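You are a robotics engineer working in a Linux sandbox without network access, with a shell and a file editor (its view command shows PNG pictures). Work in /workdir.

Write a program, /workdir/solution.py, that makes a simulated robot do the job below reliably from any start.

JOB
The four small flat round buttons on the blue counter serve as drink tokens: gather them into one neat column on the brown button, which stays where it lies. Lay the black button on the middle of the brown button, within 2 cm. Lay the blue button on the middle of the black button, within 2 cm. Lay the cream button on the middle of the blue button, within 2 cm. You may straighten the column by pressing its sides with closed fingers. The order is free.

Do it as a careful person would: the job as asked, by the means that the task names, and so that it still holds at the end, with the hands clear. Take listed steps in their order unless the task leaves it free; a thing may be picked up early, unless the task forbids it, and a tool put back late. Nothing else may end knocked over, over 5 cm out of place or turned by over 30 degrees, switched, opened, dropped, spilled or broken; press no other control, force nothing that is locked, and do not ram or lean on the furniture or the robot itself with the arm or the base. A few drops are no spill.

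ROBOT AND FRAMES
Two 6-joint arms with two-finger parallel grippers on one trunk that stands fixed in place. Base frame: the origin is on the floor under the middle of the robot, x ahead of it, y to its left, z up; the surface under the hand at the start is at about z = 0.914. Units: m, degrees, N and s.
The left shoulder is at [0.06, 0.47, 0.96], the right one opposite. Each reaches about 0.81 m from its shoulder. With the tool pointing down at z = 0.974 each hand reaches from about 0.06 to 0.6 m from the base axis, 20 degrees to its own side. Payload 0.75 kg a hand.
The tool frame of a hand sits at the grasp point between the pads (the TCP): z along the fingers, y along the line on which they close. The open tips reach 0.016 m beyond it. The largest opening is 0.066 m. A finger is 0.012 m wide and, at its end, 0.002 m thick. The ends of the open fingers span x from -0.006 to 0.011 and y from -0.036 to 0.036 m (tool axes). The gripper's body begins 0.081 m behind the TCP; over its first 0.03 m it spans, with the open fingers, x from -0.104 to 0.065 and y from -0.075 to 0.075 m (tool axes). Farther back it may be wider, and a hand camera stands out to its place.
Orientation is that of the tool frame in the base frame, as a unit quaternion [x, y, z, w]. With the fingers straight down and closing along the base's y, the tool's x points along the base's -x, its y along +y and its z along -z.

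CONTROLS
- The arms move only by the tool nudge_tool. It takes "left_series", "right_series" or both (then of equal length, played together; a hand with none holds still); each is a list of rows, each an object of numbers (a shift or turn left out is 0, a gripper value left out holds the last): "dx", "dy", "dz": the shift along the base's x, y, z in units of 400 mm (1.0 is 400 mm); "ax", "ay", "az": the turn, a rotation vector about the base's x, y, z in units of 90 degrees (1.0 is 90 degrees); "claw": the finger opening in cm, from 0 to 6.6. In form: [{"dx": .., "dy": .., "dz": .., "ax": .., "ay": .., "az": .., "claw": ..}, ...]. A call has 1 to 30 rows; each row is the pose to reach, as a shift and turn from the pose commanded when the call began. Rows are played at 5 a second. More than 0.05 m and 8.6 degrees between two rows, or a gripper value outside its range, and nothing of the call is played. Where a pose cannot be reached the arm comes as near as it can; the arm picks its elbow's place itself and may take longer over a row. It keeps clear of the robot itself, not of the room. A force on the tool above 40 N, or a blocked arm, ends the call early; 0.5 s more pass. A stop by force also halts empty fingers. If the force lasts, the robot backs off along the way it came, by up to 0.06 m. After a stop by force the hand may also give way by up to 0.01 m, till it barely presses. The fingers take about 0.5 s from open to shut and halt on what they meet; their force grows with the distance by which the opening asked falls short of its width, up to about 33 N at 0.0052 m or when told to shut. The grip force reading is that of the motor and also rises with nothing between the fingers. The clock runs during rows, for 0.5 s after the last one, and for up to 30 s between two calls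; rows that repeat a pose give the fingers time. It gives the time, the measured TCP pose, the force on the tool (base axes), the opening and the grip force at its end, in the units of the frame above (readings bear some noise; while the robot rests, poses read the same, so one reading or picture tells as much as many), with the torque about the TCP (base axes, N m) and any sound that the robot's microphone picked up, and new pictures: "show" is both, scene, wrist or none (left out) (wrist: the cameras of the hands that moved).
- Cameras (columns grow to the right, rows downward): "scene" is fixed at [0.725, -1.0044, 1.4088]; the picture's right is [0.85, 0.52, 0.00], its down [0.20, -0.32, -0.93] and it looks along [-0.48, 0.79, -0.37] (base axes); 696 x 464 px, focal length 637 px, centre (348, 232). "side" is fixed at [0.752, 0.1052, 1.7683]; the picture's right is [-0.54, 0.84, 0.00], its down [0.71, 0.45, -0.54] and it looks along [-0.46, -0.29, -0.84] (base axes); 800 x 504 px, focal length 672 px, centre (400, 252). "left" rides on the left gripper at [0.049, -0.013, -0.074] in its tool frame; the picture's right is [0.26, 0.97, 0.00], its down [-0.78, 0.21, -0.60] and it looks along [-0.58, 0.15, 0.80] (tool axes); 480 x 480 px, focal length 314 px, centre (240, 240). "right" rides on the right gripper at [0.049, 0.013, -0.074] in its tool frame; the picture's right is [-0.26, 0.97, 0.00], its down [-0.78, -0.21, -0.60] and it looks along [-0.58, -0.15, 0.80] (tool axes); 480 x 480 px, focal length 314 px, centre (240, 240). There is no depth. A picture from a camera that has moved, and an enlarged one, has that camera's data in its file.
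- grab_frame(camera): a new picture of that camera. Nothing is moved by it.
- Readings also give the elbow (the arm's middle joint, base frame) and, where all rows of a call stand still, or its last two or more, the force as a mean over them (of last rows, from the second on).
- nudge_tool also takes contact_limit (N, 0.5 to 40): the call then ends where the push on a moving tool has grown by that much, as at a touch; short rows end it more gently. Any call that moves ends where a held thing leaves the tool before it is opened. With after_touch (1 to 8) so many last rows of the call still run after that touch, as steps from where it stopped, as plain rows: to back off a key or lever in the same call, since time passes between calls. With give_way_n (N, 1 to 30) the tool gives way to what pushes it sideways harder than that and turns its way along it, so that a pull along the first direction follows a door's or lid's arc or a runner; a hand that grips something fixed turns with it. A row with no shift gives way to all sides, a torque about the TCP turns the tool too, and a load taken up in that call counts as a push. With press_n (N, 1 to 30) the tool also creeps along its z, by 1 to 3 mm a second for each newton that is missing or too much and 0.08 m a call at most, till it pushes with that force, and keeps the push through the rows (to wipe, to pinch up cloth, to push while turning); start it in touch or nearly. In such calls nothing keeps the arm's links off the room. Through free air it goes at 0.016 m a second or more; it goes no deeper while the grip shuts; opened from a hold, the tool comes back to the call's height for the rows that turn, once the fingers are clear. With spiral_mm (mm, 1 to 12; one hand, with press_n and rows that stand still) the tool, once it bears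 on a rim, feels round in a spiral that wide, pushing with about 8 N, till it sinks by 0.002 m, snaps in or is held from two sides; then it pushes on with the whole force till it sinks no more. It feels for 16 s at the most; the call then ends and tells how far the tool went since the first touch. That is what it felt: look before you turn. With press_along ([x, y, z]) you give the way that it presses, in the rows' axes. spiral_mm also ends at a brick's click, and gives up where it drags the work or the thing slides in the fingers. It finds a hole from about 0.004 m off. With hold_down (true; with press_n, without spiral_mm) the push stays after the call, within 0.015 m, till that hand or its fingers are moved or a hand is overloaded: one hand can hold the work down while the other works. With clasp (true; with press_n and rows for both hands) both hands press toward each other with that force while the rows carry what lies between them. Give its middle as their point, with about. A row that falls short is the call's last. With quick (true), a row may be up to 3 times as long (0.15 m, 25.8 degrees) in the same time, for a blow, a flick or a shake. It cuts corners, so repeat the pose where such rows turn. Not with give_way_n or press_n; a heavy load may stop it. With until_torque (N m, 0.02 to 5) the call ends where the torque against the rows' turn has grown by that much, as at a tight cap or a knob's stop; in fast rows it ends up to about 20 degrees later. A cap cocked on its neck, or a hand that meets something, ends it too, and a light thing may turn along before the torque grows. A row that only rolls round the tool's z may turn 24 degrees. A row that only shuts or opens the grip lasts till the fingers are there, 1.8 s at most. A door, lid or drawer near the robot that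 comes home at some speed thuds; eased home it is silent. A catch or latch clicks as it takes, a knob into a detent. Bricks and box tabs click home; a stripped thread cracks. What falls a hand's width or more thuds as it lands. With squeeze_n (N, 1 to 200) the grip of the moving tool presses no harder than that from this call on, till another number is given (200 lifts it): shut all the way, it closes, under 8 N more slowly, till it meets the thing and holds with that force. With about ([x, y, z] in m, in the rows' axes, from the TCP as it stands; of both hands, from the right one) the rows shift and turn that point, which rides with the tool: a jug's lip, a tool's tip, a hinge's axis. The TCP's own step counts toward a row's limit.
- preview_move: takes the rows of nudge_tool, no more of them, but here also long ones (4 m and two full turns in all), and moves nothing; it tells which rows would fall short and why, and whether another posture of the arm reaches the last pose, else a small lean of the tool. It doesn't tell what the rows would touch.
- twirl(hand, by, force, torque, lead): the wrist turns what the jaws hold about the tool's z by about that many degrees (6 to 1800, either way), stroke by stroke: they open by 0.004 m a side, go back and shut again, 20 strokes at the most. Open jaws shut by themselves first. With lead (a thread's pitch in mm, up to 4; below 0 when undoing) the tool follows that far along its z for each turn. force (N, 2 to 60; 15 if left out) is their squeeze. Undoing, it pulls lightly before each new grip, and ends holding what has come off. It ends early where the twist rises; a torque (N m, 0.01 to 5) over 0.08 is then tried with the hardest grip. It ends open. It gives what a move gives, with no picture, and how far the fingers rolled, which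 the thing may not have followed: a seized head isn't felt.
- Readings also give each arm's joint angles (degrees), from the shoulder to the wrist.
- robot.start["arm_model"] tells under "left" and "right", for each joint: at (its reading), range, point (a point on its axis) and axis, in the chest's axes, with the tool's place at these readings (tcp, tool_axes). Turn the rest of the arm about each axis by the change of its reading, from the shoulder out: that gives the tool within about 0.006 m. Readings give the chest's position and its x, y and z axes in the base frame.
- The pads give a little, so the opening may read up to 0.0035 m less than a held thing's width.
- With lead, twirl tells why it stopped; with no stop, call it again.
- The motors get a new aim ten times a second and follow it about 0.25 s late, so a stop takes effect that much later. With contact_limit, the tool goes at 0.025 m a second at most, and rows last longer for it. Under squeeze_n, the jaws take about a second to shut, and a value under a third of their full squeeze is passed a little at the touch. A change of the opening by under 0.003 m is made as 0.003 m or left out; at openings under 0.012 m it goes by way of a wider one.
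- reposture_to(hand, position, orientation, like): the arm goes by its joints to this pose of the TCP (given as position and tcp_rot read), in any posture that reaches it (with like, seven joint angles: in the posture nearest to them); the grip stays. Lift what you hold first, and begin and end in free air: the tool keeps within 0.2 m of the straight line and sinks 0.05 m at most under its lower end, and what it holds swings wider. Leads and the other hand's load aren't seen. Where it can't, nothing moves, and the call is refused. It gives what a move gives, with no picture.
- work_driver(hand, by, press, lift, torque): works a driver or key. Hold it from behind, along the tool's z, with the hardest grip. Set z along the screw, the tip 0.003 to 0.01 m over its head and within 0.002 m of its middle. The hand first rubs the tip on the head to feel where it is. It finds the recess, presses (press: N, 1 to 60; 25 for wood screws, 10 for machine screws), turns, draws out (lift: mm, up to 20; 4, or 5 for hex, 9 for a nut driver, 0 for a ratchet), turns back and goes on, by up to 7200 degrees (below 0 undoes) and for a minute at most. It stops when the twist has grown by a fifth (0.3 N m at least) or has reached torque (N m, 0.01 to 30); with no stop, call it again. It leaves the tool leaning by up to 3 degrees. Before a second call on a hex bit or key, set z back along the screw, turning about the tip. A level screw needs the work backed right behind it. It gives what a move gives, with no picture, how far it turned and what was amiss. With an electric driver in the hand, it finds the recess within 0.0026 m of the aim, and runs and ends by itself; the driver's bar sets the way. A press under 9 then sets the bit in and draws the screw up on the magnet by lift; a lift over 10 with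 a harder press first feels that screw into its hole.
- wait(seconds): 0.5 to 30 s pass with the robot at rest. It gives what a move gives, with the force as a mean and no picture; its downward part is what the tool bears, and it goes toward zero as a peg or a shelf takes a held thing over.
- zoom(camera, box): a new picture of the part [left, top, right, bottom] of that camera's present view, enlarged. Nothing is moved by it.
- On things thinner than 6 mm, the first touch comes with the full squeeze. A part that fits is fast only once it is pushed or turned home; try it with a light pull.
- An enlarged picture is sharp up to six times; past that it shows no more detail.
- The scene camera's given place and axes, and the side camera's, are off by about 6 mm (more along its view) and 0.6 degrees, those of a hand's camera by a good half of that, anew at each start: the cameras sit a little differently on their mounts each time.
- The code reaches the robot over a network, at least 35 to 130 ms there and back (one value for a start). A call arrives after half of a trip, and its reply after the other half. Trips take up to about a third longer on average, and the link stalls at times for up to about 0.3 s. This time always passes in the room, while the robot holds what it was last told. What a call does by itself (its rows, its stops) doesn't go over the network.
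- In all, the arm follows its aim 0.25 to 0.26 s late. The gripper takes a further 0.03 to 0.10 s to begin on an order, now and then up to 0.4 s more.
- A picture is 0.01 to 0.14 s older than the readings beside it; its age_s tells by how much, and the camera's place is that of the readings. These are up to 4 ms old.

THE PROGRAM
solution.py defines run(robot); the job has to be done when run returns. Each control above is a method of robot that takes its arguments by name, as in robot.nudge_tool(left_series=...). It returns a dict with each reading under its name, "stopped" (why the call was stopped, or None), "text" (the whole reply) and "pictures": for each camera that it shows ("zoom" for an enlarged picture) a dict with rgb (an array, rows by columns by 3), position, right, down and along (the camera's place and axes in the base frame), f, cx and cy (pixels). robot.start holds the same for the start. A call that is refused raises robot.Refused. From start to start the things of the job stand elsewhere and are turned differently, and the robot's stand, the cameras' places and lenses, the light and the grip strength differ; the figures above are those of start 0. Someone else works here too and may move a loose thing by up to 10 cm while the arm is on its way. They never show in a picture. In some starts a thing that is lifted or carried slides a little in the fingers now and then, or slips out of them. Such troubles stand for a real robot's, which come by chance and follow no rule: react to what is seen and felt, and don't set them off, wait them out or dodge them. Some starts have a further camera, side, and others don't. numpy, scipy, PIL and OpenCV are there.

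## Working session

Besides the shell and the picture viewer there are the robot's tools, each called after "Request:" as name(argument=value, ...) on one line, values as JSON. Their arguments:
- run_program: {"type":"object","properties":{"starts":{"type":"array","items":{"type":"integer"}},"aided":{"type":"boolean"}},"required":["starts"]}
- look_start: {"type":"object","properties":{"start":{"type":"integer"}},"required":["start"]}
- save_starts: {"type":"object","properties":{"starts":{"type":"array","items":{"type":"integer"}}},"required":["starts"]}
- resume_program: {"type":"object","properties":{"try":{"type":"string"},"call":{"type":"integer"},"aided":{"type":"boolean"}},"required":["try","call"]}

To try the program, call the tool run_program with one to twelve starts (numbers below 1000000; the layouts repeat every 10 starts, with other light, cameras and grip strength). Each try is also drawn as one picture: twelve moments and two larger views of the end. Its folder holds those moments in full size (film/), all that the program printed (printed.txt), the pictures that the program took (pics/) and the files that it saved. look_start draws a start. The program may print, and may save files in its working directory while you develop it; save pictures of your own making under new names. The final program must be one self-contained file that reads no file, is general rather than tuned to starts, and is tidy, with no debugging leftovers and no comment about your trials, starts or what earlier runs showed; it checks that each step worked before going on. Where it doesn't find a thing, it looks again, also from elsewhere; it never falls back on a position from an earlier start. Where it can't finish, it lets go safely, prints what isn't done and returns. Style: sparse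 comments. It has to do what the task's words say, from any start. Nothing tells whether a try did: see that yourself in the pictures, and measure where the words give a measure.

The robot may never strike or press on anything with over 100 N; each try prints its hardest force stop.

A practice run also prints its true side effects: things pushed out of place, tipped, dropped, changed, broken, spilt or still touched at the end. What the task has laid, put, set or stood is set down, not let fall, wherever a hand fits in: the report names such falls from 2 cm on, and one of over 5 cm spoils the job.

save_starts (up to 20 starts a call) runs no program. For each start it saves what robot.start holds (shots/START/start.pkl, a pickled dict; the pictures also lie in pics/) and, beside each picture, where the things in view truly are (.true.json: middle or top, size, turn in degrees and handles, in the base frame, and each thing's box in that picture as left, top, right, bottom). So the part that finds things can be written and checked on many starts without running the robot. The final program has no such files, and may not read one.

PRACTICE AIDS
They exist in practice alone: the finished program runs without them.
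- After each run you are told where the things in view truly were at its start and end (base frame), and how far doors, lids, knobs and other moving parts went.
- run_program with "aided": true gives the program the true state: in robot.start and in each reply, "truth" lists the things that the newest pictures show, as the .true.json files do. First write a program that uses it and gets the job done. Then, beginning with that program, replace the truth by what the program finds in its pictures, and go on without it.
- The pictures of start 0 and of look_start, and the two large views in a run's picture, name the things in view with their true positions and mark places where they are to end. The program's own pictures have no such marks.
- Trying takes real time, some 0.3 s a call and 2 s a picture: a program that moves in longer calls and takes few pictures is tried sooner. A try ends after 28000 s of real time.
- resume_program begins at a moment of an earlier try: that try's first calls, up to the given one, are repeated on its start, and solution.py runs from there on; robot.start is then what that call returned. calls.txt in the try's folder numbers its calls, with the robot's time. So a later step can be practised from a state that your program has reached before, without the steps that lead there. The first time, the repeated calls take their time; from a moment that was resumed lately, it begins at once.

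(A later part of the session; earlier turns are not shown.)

```bash
cd /workdir && grep -B34 -m1 'did not line up' runs/011_start40/trace.txt | grep -v '  fit' | cut -c1-110; python3 tools/tab.py 11 2>&1 | cut -c1-150 | head -18
```

```text
011_start40 ['! inspect the black button is in the way', '! inspect the blue button is in the way']
   r black lean 20 pinch n3 z1.4 w0.0252 | lay n8 gap 3.0 top 32 [1.7,-0.1,-1.2]t0/1.26 shift ahead -1.3 side 17.2 z 2.2
   l brown lean 20 pinch n3 z4.3 w0.0237 | lay n6 gap -0.2 top 23  shift ahead 58.0 side -77.5 z 0.2
   l black lean 20 pinch n3 z2.2 w0.0237 | lay n4 gap 3.8 top 28 [2.0,-0.1,-2.6]t0/0.85 shift ahead -0.8 side 0.2 z 4.0
   l blue  lean 20 pinch n3 z1.4 w0.0237 | lay n6 gap 2.0 top 32 [3.7,-0.2,-2.3]t0/0.80 shift ahead 12.4 side -0.0 z 7.9
   l black lean 20 pinch n4 z2.1 w0.0237 | lay n7 gap 0.1 top 31  shift ahead 57.5 side -77.4 z 4.0
   l blue  lean 20 pinch n4 z0.8 w0.0237 | lay n12 gap 2.4 top 32 [1.2,-0.0,-1.8]t0/0.84 shift ahead -0.7 side -0.9 z 4.6
   MISS 291 grip 0 0.0 [341.3,-16.9,33.9] F [-6.4,12.7,-4.4]
   l cream lean 20 pinch n6 z1.4 w0.0237 | lay n8 gap 5.7 top 36 [-4.1,-0.9,-0.1]t-4/0.40 shift ahead 4.4 side 1.1 z 4.0
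   Fmax 26
011_start41 ['! inspect the blue button is in the way', '! inspect the blue button is in the way', '! inspect the cream button is not where it was']
   MISS 61 grip 0 0.0 [418.4,61.9,27.1] F [-2.9,-5.3,2.0]
   l black lean 20 pinch n3 z0.3 w0.0245 | lay n5 gap 4.0 top 32 [1.5,0.4,-0.9]t0/1.38 shift ahead -0.5 side 0.5 z 3.6
   l blue  lean 20 pinch n3 z0.2 w0.0236 | lay n5 gap 3.3 top 33 [3.9,0.5,-1.2]t0/1.17 shift ahead -2.9 side -21.3 z 0.2
   r black lean 20 pinch n3 z2.8 w0.024 | lay n7 gap -1.9 top 24  shift ahead 21.9 side 64.9 z 9.2
   r blue  lean 20 pinch n3 z1.4 w0.0237 | lay n4 gap 3.7 top 39 [3.6,-0.5,-2.7]t0/0.82 shift ahead -3.4 side -0.9 z -0.1
   l black lean 20 pinch n4 z10.5 w0.0235 | lay n6 gap -1.0 top 23  shift ahead -78.0 side -3.0 z 3.2
   l blue  lean 20 pinch n3 z0.7 w0.0253 | lay n6 gap 3.0 top 38 [1.2,0.3,-0.8]t0/1.23 shift ahead 0.2 side -0.1 z 4.5
```

```bash
cd /workdir && n=$(grep -n 'FAULT (.drop' runs/011_start40/trace.txt | cut -d: -f1); tail -n +$n runs/011_start40/trace.txt | grep -vE '  fit|align|found' | sed -n '16,200p' | grep -vE 'to \[.*,(50|55|90)\.0\]' | cut -c1-112 | sed -n 1,62p
```

```text
  seen {'blue': [336.8,-33.5,8.0,'',0.64],'cream': [345.1,7.1,4.5,'',0.45]}
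305 t643 l to [345.1,7.1,52.5] err [-0.1,0.2,-3.3] [0.0,0.4,0.1] F [8.7,-9.5,1.0] w 0.0414
306 t645 l to [345.6,9.0,31.5] err [-0.3,-0.2,2.6] [-0.3,0.1,-0.0] F [-0.8,0.5,-1.9] w 0.0414
  seen {'cream': [344.5,3.8,-1.2,'',0.53],'blue': [337.5,-34.0,7.1,'',0.75]}
INSPECTED left cream [344.5,3.8,-1.2] lean 30 yaw -105
309 t656 l to [344.6,4.1,12.6] err [-1.9,0.9,1.3] [-0.1,0.1,0.1] F [-1.1,3.3,-1.3] w 0.0414
311 t658 l to [344.1,3.0,4.0] err [-0.7,0.2,-0.2] [0.2,0.1,-0.3] F [-10.7,10.8,-4.1] w 0.0414
313 t660 l to [343.9,2.8,0.1] err [0.7,-0.1,0.4]  F [-6.1,7.5,-4.2] w 0.0414
314 t661 l to [343.9,2.8,-2.4] err [0.9,-0.2,2.7]  F [-1.2,4.4,1.7] w 0.0422
315 t663 l to [343.9,2.8,-2.4] err [1.0,-0.3,2.8]  F [6.1,-4.6,6.8] w 0.0422
316 t665 l to [343.9,2.8,-2.4] err [0.9,-0.2,2.9]  F [-2.3,4.5,2.7] w 0.0418
317 t666 l to [343.9,2.8,-2.4] err [0.8,-0.2,3.0]  F [3.6,-0.3,6.3] w 0.0418
318 t668 l to [343.9,2.8,-2.4] err [0.9,-0.2,3.0]  F [10.7,-8.0,11.3] w 0.0422
319 t670 l to [343.9,2.8,-2.4] err [0.8,-0.1,3.1]  F [4.4,-2.1,8.5] w 0.0418
321 t672 l to [343.8,1.6,-2.9] err [1.1,0.9,3.7]  F [7.2,-1.5,12.4] w 0.0422
323 t674 l to [343.8,1.8,-2.6] err [0.9,0.7,3.4]  F [0.6,4.6,10.0] w 0.0422
325 t676 l to [343.8,1.8,-2.6] err [1.0,0.7,3.5]  F [-4.2,10.8,10.1] w 0.0422
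327 t678 l to [343.8,1.2,-3.1] err [1.4,1.0,4.1]  F [6.4,1.2,17.9] w 0.0425
329 t680 l to [343.9,1.8,-2.6] err [1.5,0.2,3.5]  F [3.6,8.1,19.3] w 0.0425
331 t682 l to [344.0,1.6,-2.6] err [1.4,0.4,3.6]  F [-5.3,16.6,16.1] w 0.0425
333 t684 l to [343.9,1.5,-2.9] err [1.4,0.3,4.0]  F [7.1,4.5,21.7] w 0.0425
TRANSFER cream to blue [336.8,-33.5]
336 t689 l to [337.4,-0.3,58.0] err [0.8,-2.1,0.1] [-0.2,0.1,0.2] F [8.9,-10.2,2.1] w 0.0414
  seen {'blue': [339.8,-32.5,9.4,'',0.88],'cream': [346.3,5.6,4.8,'',0.33]}
341 t704 l to [338.9,-30.7,36.4] err [-0.3,1.6,-0.5] [0.8,-0.4,-0.2] F [-7.9,14.4,-7.0] w 0.0414
  seen {'blue': [339.4,-33.0,8.7,'',0.91],'cream': [343.8,6.1,6.8,'',0.33]}
INSPECTED left blue [339.4,-33.0,8.7] lean 20 yaw -61
  seen {'blue': [337.6,-32.1,9.3,'',0.6],'cream': [345.9,11.2,9.7,'',0.96]}
348 t725 l to [346.3,13.1,36.7] err [-0.1,0.5,-3.7] [0.1,0.7,-0.2] F [12.1,-15.6,4.4] w 0.0414
  seen {'cream': [345.3,5.3,1.3,'',0.69],'blue': [337.3,-33.5,8.2,'',0.68]}
INSPECTED left cream [345.3,5.3,1.3] lean 20 yaw -103
351 t736 l to [345.4,6.0,14.1] err [-0.2,1.0,2.2] [-0.3,-0.0,0.2] F [-3.3,5.9,-3.4] w 0.0414
353 t738 l to [345.5,5.3,6.7] err [-0.5,0.4,1.1] [-0.0,-0.2,-0.1] F [-2.5,4.2,-1.4] w 0.0414
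355 t740 l to [345.5,4.8,3.0] err [-0.2,0.1,1.1]  F [-0.4,0.9,-0.7] w 0.0414
357 t742 l to [345.4,4.9,-0.3] err [0.1,-0.1,1.9]  F [1.8,-2.2,1.3] w 0.0418
358 t743 l to [345.4,4.9,-0.3] err [0.3,-0.2,1.9]  F [5.7,-6.8,7.7] w 0.0422
359 t745 l to [345.4,4.9,-0.3] err [0.3,-0.3,1.9]  F [6.9,-6.4,7.6] w 0.0422
360 grip 0 0.0237 [345.9,4.2,1.4] F [2.4,-2.8,3.2]
361 t750 l to [345.9,4.2,32.0] err [-0.7,0.7,-10.1] [0.9,0.4,-0.2] F [-5.7,9.2,-7.0] w 0.0237
362 t752 l to [345.1,4.8,40.0] err [-0.1,-1.2,-4.5] [0.2,0.1,-0.0] F [1.2,-0.5,-2.8] w 0.0237
363 t755 l to [339.4,-33.0,39.7] err [-0.3,-0.0,-5.5] [1.3,-0.3,-0.2] F [-7.7,15.3,-6.7] w 0.0237
  held [-4.1,-0.9,-0.1] tilt -4 s 0.40
365 t760 l to [341.4,-35.4,24.2] err [-1.2,-0.2,-4.0] [0.8,-0.5,-0.1] F [3.0,-5.0,0.1] w 0.0237
366 t762 l to [341.4,-35.4,17.5] err [-1.0,1.3,-1.2]  F [-0.6,0.8,-1.3] w 0.0237
367 t764 l to [340.5,-34.0,28.3] err [0.4,-0.3,-5.6] [0.5,0.2,-0.0] F [-3.8,10.1,-7.9] w 0.0237
369 t766 l to [341.5,-35.4,17.5] err [0.3,-0.2,2.4]  F [-4.8,10.9,-3.4] w 0.0237
370 t767 l to [341.5,-35.4,17.5] err [0.8,-0.6,1.0]  F [-6.6,12.7,-4.5] w 0.0237
371 grip 4.2 0.0414 [341.8,-35.8,18.4] F [2.0,-5.2,2.5]
  seen {'cream': [341.6,-34.7,13.8,'',0.7]}
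377 t783 l to [340.7,-32.9,40.8] err [0.2,-0.8,2.1] [-0.1,-0.2,0.0] F [4.1,-9.1,4.4] w 0.0414
  seen {'cream': [341.8,-35.5,12.7,'',0.7]}
INSPECTED left cream [341.8,-35.5,12.7] lean 20 yaw -61
379 t789 l to [340.8,-33.8,81.7] err [0.9,0.0,0.2] [0.1,-0.0,0.3] F [-4.0,8.1,-2.8] w 0.0414
380 t795 l to [270.0,420.0,191.7] err [1.4,-0.6,10.4] [0.1,-1.1,-0.0] F [-1.2,-1.2,-1.8] w 0.0414
381 grip 6.6 0.0655 [271.4,419.3,202.1] F [-0.8,-0.4,-2.0]
```

```bash
cd /workdir; ls; ls tools; wc -l core.py; sed -n 1,420p core.py
```

```text
build.sh
core.py
pics
runs
shots
solution.py
start0
tools
view
a1.py
a2.py
a3.py
a4.py
b1.py
base.py
c1.py
c2.py
c3.py
c4.py
c5.py
c6.py
c7.py
cal.pkl
cal.py
core_v1.py
d0.py
d1.py
d2.py
d3.py
d4.py
d5.py
data.py
det.py
det2.py
e0.py
e1.py
e2.py
e3.py
f1.py
faults.py
fit.py
fits.pkl
flip.py
flip2.py
hook.py
jd.pkl
jd.py
jfit.py
jfit2.py
keys.json
kin.py
lays.py
lean.py
lean2.py
lg.py
mkfaults.py
mkfit.py
mm.py
mont.py
near.pkl
pics.py
plans.txt
rec.pkl
rec2.pkl
replay.py
res.py
st.py
summ.py
surv.pkl
survc.pkl
tab.py
vis.py
world.py
833 core.py
"""Stack the black, blue and cream buttons on the brown one, guided by the hand cameras."""
import itertools
from collections import Counter, namedtuple
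from contextlib import suppress

import cv2
import numpy as np
from scipy import ndimage
from scipy.optimize import least_squares, lsq_linear, minimize
from scipy.spatial.transform import Rotation

ORDER = ("brown", "black", "blue", "cream")
# Direction of a face's contrast with the counter, in the plane of (redder, brighter).
HUES = {"black": -82, "brown": -30, "blue": -156, "cream": 60}
COUNTER = 0.914
RADIUS, WAIST, RIM_RADIUS, THICKNESS = 0.013, 0.0015, 0.0123, 0.004
UP = np.array([0.0, 0.0, 1.0])
# The fingertips' edge that is lowest when the hand leans, in the tool frame.
TIP = np.array([0.008, 0.0, 0.016])
WRIST = np.array([0.0, 0.0, -0.2])
WIDE, OPEN = 6.6, 4.2
# Light, since a hard squeeze would shoot a slipping button across the counter.
SQUEEZE = 5
# Left under the fingertips at release: if they bear on the button below, they drag it as they open.
GAP = 0.003
ROW_UNITS = np.repeat([0.4, np.pi / 2], 3)
JOINTS = [0, 1, 3, 4, 5, 6]
# How far a joint's command has to lead it before friction lets it move.
PLAY = np.radians([0.12, 1.0, 0.35, 0.08, 0.15, 0.1])
OPPONENT = np.array([[1 / 3, 1.2, 0], [1 / 3, -1.2, 1.2], [1 / 3, 0, -1.2]], np.float32)
FINGER = np.array([(0.0085, 0, 0.016), (0.0085, 0.002, 0.016), (-0.002, 0, 0.016), (-0.002, 0.002, 0.016),
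                   (0.019, 0, -0.03), (0.019, 0.028, -0.03), (-0.032, 0, -0.05), (-0.032, 0.03, -0.05),
                   (0.019, 0.03, -0.05)])
HAND_BOXES = [((-0.003, -0.025, -0.015), (0.01, 0.025, 0.016)), ((-0.015, -0.04, -0.045), (0.02, 0.04, -0.015)),
              ((-0.028, -0.062, -0.07), (0.028, 0.062, -0.045)), ((-0.03, -0.078, -0.11), (0.035, 0.078, -0.07)),
              ((-0.107, -0.022, -0.135), (-0.03, 0.022, -0.095)), ((0.03, -0.03, -0.1), (0.065, 0.03, -0.07)),
              ((-0.035, -0.04, -0.235), (0.035, 0.04, -0.11))]

Pose = namedtuple("Pose", "foot support leaning")
Site = namedtuple("Site", "foot leaning axes error ground")
Route = namedtuple("Route", "merit arm lean pick place")
Hold = namedtuple("Hold", "offset axes support")


class Trouble(Exception):
    """A step did not work out."""


class Missing(Trouble):
    """A button is not where it was last seen."""


def turn(vector):
    return Rotation.from_rotvec(vector).as_matrix()


def unit(vector):
    return vector / np.linalg.norm(vector, axis=-1, keepdims=True)


def apart(a, b):
    return np.linalg.norm((a - b)[..., :2], axis=-1)


def turn_between(start, end):
    return Rotation.from_matrix(end @ start.T).as_rotvec()


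def attitude(yaw, lean):
    """Tool axes with the fingers leaning from straight down toward the bearing yaw."""
    return Rotation.from_euler("ZY", [yaw, 180 - lean], degrees=True).as_matrix()


def ahead(axes):
    return unit(np.cross(axes[:, 1], UP))


def circle(radius, z, angles):
    return np.column_stack([radius * np.cos(angles), radius * np.sin(angles), np.full(len(angles), z)])


def around(count):
    return np.linspace(0, 2 * np.pi, count, endpoint=False)


def plane_grid(low, high, step, z):
    x, y = np.meshgrid(np.arange(low[0], high[0], step), np.arange(low[1], high[1], step), indexing="ij")
    return np.dstack([x, y, np.full_like(x, z)])


def blur(image, sigma):
    return cv2.GaussianBlur(image, (0, 0), sigma)


def remap(image, pixels):
    pixels = np.clip(pixels, -1e4, 1e4).astype(np.float32)
    return cv2.remap(image, pixels[..., 0], pixels[..., 1], cv2.INTER_LINEAR)


def tone(rgb):
    return np.sqrt(rgb.astype(np.float32) + 8) @ OPPONENT


class View:
    """A picture with its pinhole camera, which hangs on the tool point pivot."""

    def __init__(self, rgb, mask, focal, centre, axes, place, pivot):
        self.rgb, self.mask, self.focal, self.centre = rgb, mask, focal, centre
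        self.axes, self.place, self.pivot = axes, place, pivot

    def moved(self, rotation, shift=0.0):
        place = self.pivot + rotation @ (self.place - self.pivot) + shift
        return View(self.rgb, self.mask, self.focal, self.centre, rotation @ self.axes, place, self.pivot + shift)

    def without(self, *bodies):
        mask = self.mask.copy()
        for points in bodies:
            hull = cv2.convexHull(np.round(self.project(points)).astype(np.int32))
            cv2.fillConvexPoly(mask, hull, 0)
            cv2.polylines(mask, [hull], True, 0, 5)
        return View(self.rgb, mask, self.focal, self.centre, self.axes, self.place, self.pivot)

    def project(self, points):
        local = (points - self.place) @ self.axes
        return local[..., :2] / np.maximum(local[..., 2:], 1e-4) * self.focal + self.centre

    def cast(self, pixels, z):
        rays = np.insert((pixels - self.centre) / self.focal, 2, 1.0, axis=-1) @ self.axes.T
        return self.place + rays * (z - self.place[2]) / rays[..., 2:]

    def sample(self, points):
        """The colours at a 2-D array of points, and which of them are in plain sight."""
        pixels = self.project(points)
        return remap(self.rgb, pixels).astype(np.float32), remap(self.mask, pixels) == 255


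def camera_slip(views, axes, width):
    """How far the camera sits from its given place, in tool axes, going by the fingertips in its pictures."""
    view = views[-1]
    grey = np.sort([cv2.cvtColor(v.rgb, cv2.COLOR_RGB2GRAY) for v in views], axis=0)[-2].astype(np.float32)
    corners, pixels = [], []
    for side in (-1, 1):
        corner = view.pivot + axes @ (TIP + [0, side * width / 2, 0])
        expected = view.project(corner)
        left, top = (expected - 35).astype(int)
        window = cv2.resize(grey[top:top + 90, left:left + 70], None, fx=4, fy=4, interpolation=cv2.INTER_CUBIC)
        dark = (window < np.percentile(window, [4, 60]).mean()).astype(np.uint8)
        _, labels, stats, _ = cv2.connectedComponentsWithStats(dark)
        finger = np.argwhere(labels == 1 + stats[1:, cv2.CC_STAT_AREA].argmax())[:, ::-1]
        pointing = view.project(corner + axes @ [0.0006, -0.0005 * side, 0.0006]) - expected
        corners.append(corner)
        pixels.append((finger[np.argmax(finger @ pointing)] + 0.5) / 4 - 0.5 + [left, top])
    return least_squares(lambda slip: (view.project(np.array(corners) - axes @ slip) - pixels).ravel(),
                         np.zeros(3)).x


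def speckle(view, grid, step):
    rgb, seen = view.sample(grid)
    grey = np.log(rgb.mean(2) + 5)
    valid = (seen & (grey > 3.7)).astype(np.float32)
    fine = blur(grey, 0.0007 / step) - blur(grey * valid, 0.003 / step) / (blur(valid, 0.003 / step) + 1e-6)
    return np.clip(fine, -0.1, 0.1) * valid, cv2.erode(valid, np.ones((33, 33), np.uint8))


def match_counter(a, b, grid, step, reach):
    """Pixels in two views that show the same patches of counter."""
    (first, seen), (second, also_seen) = speckle(a, grid, step), speckle(b, grid, step)
    r, s = 14, int(reach / step)
    here, there = [], []
    for i, j in itertools.product(*(range(r + s, size - r - s, r) for size in seen.shape)):
        if not seen[i, j]:
            continue
        fit = cv2.matchTemplate(second[i - r - s:i + r + s + 1, j - r - s:j + r + s + 1],
                                first[i - r:i + r + 1, j - r:j + r + 1], cv2.TM_CCOEFF_NORMED)
        _, best, _, (m, n) = cv2.minMaxLoc(fit)
        if best > 0.6 and 0 < m < 2 * s and 0 < n < 2 * s and also_seen[i + n - s, j + m - s]:
            before, after = fit[[n - 1, n], [m, m - 1]], fit[[n + 1, n], [m, m + 1]]
            shift = np.array([n - s, m - s]) + 0.5 * (after - before) / (2 * best - before - after + 1e-9)
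            here.append(grid[i, j])
            there.append(grid[i, j] + step * np.append(shift, 0))
    return a.project(np.reshape(here, (-1, 3))), b.project(np.reshape(there, (-1, 3)))


def align(views, ground, low, high, step, reaches, slack):
    """The hand's attitude error and the counter's height that make its speckle agree between views."""
    prior = np.concatenate([[0.06] * 3, [0.01], np.tile([slack] * 3 + [0.0005] * 3, len(views))])

    def corrected(x):
        return [v.moved(turn(own[:3]) @ turn(x[:3]), own[3:]) for v, own in zip(views, x[4:].reshape(-1, 6))]

    def gaps(x):
        now, z = corrected(x), ground + x[3]
        return np.vstack([(a.cast(u, z) - b.cast(v, z))[:, :2] for a, b, (u, v) in zip(now, now[1:], matches)])

    def residuals(x, tolerance):
        gap = gaps(x) / tolerance
        return np.append(gap / np.sqrt(1 + (gap ** 2).sum(1, keepdims=True) / 2), x / prior)

    x = np.zeros(len(prior))
    for reach in reaches:
        now, grid = corrected(x), plane_grid(low, high, step, ground + x[3])
        matches = [match_counter(a, b, grid, step, reach) for a, b in zip(now, now[1:])]
        for tolerance in (reach / 4, reach / 16, step / 2):
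            x = least_squares(residuals, x, x_scale=prior, max_nfev=15, args=(tolerance,)).x
    if (np.linalg.norm(gaps(x), axis=1) < step).sum() < 12:
        raise Trouble("the counter does not show well enough")
    return turn(x[:3]), ground + x[3], corrected(x)


def stereo_points(a, b, size=400, focal=250.0):
    baseline, right = np.linalg.norm(b.place - a.place), unit(b.place - a.place)
    down = unit(np.cross(a.axes[:, 2] + b.axes[:, 2], right))
    shifts = 16 * int(np.ceil(focal * baseline / 0.16 / 16))
    u, v = np.meshgrid(np.arange(-shifts, size) - size / 2, np.arange(size) - size / 2)
    rays = np.cross(right, down) + (u[..., None] * right + v[..., None] * down) / focal
    matcher = cv2.StereoSGBM_create(0, shifts, 5, 600, 2400, 1, 15, 15, 100, 1, cv2.STEREO_SGBM_MODE_HH)
    shift = matcher.compute(*(w.sample(w.place + rays)[0].astype(np.uint8) for w in (a, b))) / 16
    depth = focal * baseline / np.maximum(shift, 0.1)
    points = a.place + rays * depth[..., None]
    return points[(depth < 1) & a.sample(points)[1] & b.sample(points)[1]]


class Obstacles:
    """What stands on the counter, from stereo between neighbouring views."""
    LOW, CELL, SHAPE = np.array([0.1, -0.7, COUNTER]), 0.01, (75, 140, 36)

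    def __init__(self, sweeps):
        votes, hit = np.zeros(self.SHAPE, int), np.zeros(self.SHAPE, bool)
        for views in sweeps:
            for pair in [*zip(views, views[1:]), *zip(views, views[2:])]:
                cells = np.round((stereo_points(*pair) - self.LOW) / self.CELL)
                filled = np.histogramdd(cells, [np.arange(n + 1) - 0.5 for n in self.SHAPE])[0] >= 4
                filled[:, :, :2] = False
                votes += ndimage.maximum_filter(filled, 3)
                hit |= filled
        self.distance = ndimage.distance_transform_edt(~(hit & (votes >= 3))) * self.CELL
        self.hand = np.vstack([list(itertools.product(*(np.linspace(a, b, int((b - a) / 0.015) + 2)
                                                        for a, b in zip(*box)))) for box in HAND_BOXES]) - TIP

    def clearance(self, tip, axes):
        cells = (tip + self.hand @ axes.T - self.LOW) / self.CELL
        return ndimage.map_coordinates(self.distance, cells.T, order=1, mode="nearest").min()


def rim_map(view, grid, step):
    """How well each place is ringed by an edge of a button's size, and how much of that ring is in sight."""
    rgb, seen = view.sample(grid)
    smooth = blur(tone(rgb), 1.0)
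    du, dv = cv2.Sobel(smooth, -1, 1, 0) / 8, cv2.Sobel(smooth, -1, 0, 1) / 8
    size = np.sqrt((du ** 2 + dv ** 2).sum(2))
    weight = seen / (size + 0.5 * blur(size, 3) + 0.06)
    total = np.zeros((*seen.shape, 2), np.float32)
    for c, s, _ in circle(1, 0, around(32)[:16]).tolist():
        edge = (np.linalg.norm(c * du + s * dv, axis=2) - np.linalg.norm(c * dv - s * du, axis=2)) * weight
        for r in (RIM_RADIUS / step, -RIM_RADIUS / step):
            total += cv2.warpAffine(np.dstack([edge, seen]), np.array([[1, 0, r * c], [0, 1, r * s]]),
                                    seen.shape[::-1])
    return total / 32


def colour_of(views, top):
    """The name that fits a face's colour, if any, and how patchy the colour around it is."""
    points = top + np.array([circle(r / 1000, 0, around(24)) for r in (2, 7, 9, 10.5, 21, 27, 33, 39)])
    readings = []
    for view in views:
        rgb, seen = view.sample(points)
        face, surround = np.log(rgb[:4][seen[:4]] + 12), np.log(rgb[4:][seen[4:]] + 12)
        if len(face) >= 60 and len(surround) >= 30:
            ground = np.median(surround, axis=0)
            contrast = face.mean(0) - ground
            patchy = np.percentile(abs((surround - ground) @ [1, 0, -1]), 75)
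            readings.append((contrast[0] - contrast[2], contrast.mean(), patchy))
    if not readings:
        return None, 0.0
    redder, brighter, patchy = np.mean(readings, axis=0)
    off = {name: abs((np.degrees(np.arctan2(brighter, redder)) - hue + 180) % 360 - 180) for name, hue in HUES.items()}
    name = min(off, key=off.get)
    return name if off[name] < 25 and np.hypot(redder, brighter) > 0.13 else None, patchy


def find_buttons(views, low, high, heights, step):
    """For each colour in sight, a score and the middle of the button's underside."""
    found = {}
    for z in heights:
        grid = plane_grid(low, high, step, z + THICKNESS)
        total = sum(rim_map(view, grid, step) for view in views)
        score = total[..., 0] / np.maximum(total[..., 1], 1.2)
        peaks = (score == ndimage.maximum_filter(score, int(0.02 / step))) & (score > 0.3)
        for value, top in zip(score[peaks], grid[peaks]):
            name, patchy = colour_of(views, top)
            value -= max(0.0, patchy - 0.07)
            if name and value > found.get(name, (0.3,))[0]:
                found[name] = (value, top - THICKNESS * UP)
    return found


def outline(view, foot, tilt, lag=0.0):
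    """Pixels along a button's rim and along the near half of its waist."""
    toward = (view.place - foot) @ tilt
    near = np.arctan2(toward[1], toward[0]) + np.radians(np.linspace(-80, 80, 25))
    points = np.vstack([circle(RIM_RADIUS, THICKNESS, around(56) + lag), circle(RADIUS, WAIST, near + lag)])
    return view.project(foot + points @ tilt.T)


def edge_profiles(view, foot, tilt, basis):
    """Edge strength across each outline point, and how far each basis step moves that point across."""
    pixels = outline(view, foot, tilt)
    along = unit(outline(view, foot, tilt, 0.01) - pixels)
    across = along[:, ::-1] * [1, -1]
    strip = pixels[:, None] + across[:, None] * np.arange(-30, 30.1, 0.5)[:, None]
    image = tone(view.rgb)
    profile = np.mean([remap(image, strip + s * along[:, None]) for s in (-1.5, 0, 1.5)], axis=0)
    edge = 2 * np.linalg.norm(ndimage.gaussian_filter1d(profile, 1.6, axis=1, order=1), axis=2)
    edge /= ndimage.gaussian_filter1d(edge, 8, axis=1) + 0.15
    seen = remap(view.mask, strip) == 255
    slope = np.array([100 * ((outline(view, foot + b / 100, tilt) - pixels) * across).sum(1) for b in basis])
    return np.where(seen, edge - 0.7, 0.0), slope


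def fit_button(views, foot, reach, depth, tilt=np.eye(3)):
    """Refine a button's place by its outline; also tells how clearly that outline shows."""
    steps = np.array(list(itertools.product(*(np.linspace(-1, 1, n) for n in (17, 17, 9)))))

    def support(x):
        index = 2 * (x @ slope + 30)
        rows = np.broadcast_to(np.arange(len(edge)), index.shape)
        return ndimage.map_coordinates(edge, [rows, index], order=1).mean(-1)

    for span in (1.0, 0.3):
        ray = unit(foot - views[-1].place)
        side = unit(np.cross(ray, UP))
        basis = span * np.array([reach * side, reach * np.cross(ray, side), depth * ray])
        edges, slopes = zip(*(edge_profiles(view, foot, tilt, basis) for view in views))
        edge, slope = np.vstack(edges), np.hstack(slopes)
        x = steps[support(steps).argmax()]
        x = minimize(lambda x: -support(x), x, method="Nelder-Mead",
                     options=dict(xatol=0.005, fatol=1e-4, initial_simplex=x + 0.1 * np.eye(4, 3))).x
        foot = foot + x @ basis
    return foot, support(x)


def pose_button(views, top, ground):
    """The outline that fits best near a face: lying at some level or, failing that, leaning on a neighbour."""
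    view, poses = views[-1], []

    def fit(height, reach, tilt):
        face = view.cast(view.project(top), ground + height + THICKNESS * tilt[2, 2])
        return fit_button(views, face - THICKNESS * tilt[:, 2], reach, 0.0025, tilt)

    for level in range(len(ORDER)):
        poses.append(Pose(*fit(THICKNESS * level, 0.002, np.eye(3)), False))
    if max(pose.support for pose in poses) < 0.75:
        for slant, axis in itertools.product(np.radians([11, 22, 33, 44]), circle(1, 0, around(12))):
            foot, support = fit(RADIUS * np.sin(slant), 0.005, turn(slant * axis))
            poses.append(Pose(foot, support - 0.12, True))
    return max(poses, key=lambda pose: pose.support)


def locate_buttons(views, middle, reach, ground, step):
    found = find_buttons(views, middle - reach, middle + reach, ground + THICKNESS * np.arange(len(ORDER)), step)
    return {name: pose_button(views, foot + THICKNESS * UP, ground) for name, (_, foot) in found.items()}


def locate_held(view, tip, axes, level_axes):
    """How a button sits between the fingers; it may have slid along the pads or tipped about them."""
    holds, merits = [], []
    for tilts in ((0, -4, 4), (-8, 8, -13, 13, -19, 19, -26, 26)):
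        for degrees, slide in itertools.product(tilts, (-0.006, -0.002, 0.002, 0.006, 0.01)):
            own_axes = turn(np.radians([0, degrees, 0])) @ level_axes
            foot, support = fit_button([view], tip + slide * ahead(axes), 0.003, 0.003, axes @ own_axes)
            holds.append(Hold((foot - tip) @ axes, own_axes, support))
            merits.append(support - 0.005 * abs(degrees) - 20 * abs(foot[2] - tip[2] + 0.001))
        if max(merits) > 0.65:
            break
    return holds[np.argmax(merits)]


class Arm:
    """One arm, whose soft joints stick short of their command and whose readings miss the hand's true attitude."""

    def __init__(self, robot, side):
        self.robot, self.side, self.sign = robot, side, 1 if side == "left" else -1
        self.reading = robot.start
        self.model = {key: np.array(value) for key, value in robot.start["arm_model"][side].items()}
        self.shoulder = self.model["point"][1] + robot.start["chest position"]
        self.command = self.tcp, self.read_axes
        self.error, self.slip, self.ground = np.eye(3), None, COUNTER
        self.shut, self.parked = False, False

    @property
    def tcp(self):
        return np.array(self.reading[self.side + "_position"])

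    @property
    def read_axes(self):
        return Rotation.from_quat(self.reading[self.side + "_tcp_rot"]).as_matrix()

    @property
    def axes(self):
        return self.error @ self.read_axes

    @property
    def tip(self):
        return self.tcp + self.axes @ TIP

    @property
    def width(self):
        return self.reading[self.side + "_width"]

    @property
    def holding(self):
        return self.shut and self.width > 0.002

    def jacobian(self, angles):
        frame, origin, axes, points = np.eye(3), np.zeros(3), [], []
        for axis, point, at, angle in zip(*(self.model[key][JOINTS] for key in ("axis", "point", "at")), angles):
            axes.append(frame @ axis)
            points.append(frame @ point + origin)
            frame = frame @ turn(axis * (angle - np.radians(at)))
            origin = points[-1] - frame @ point
```

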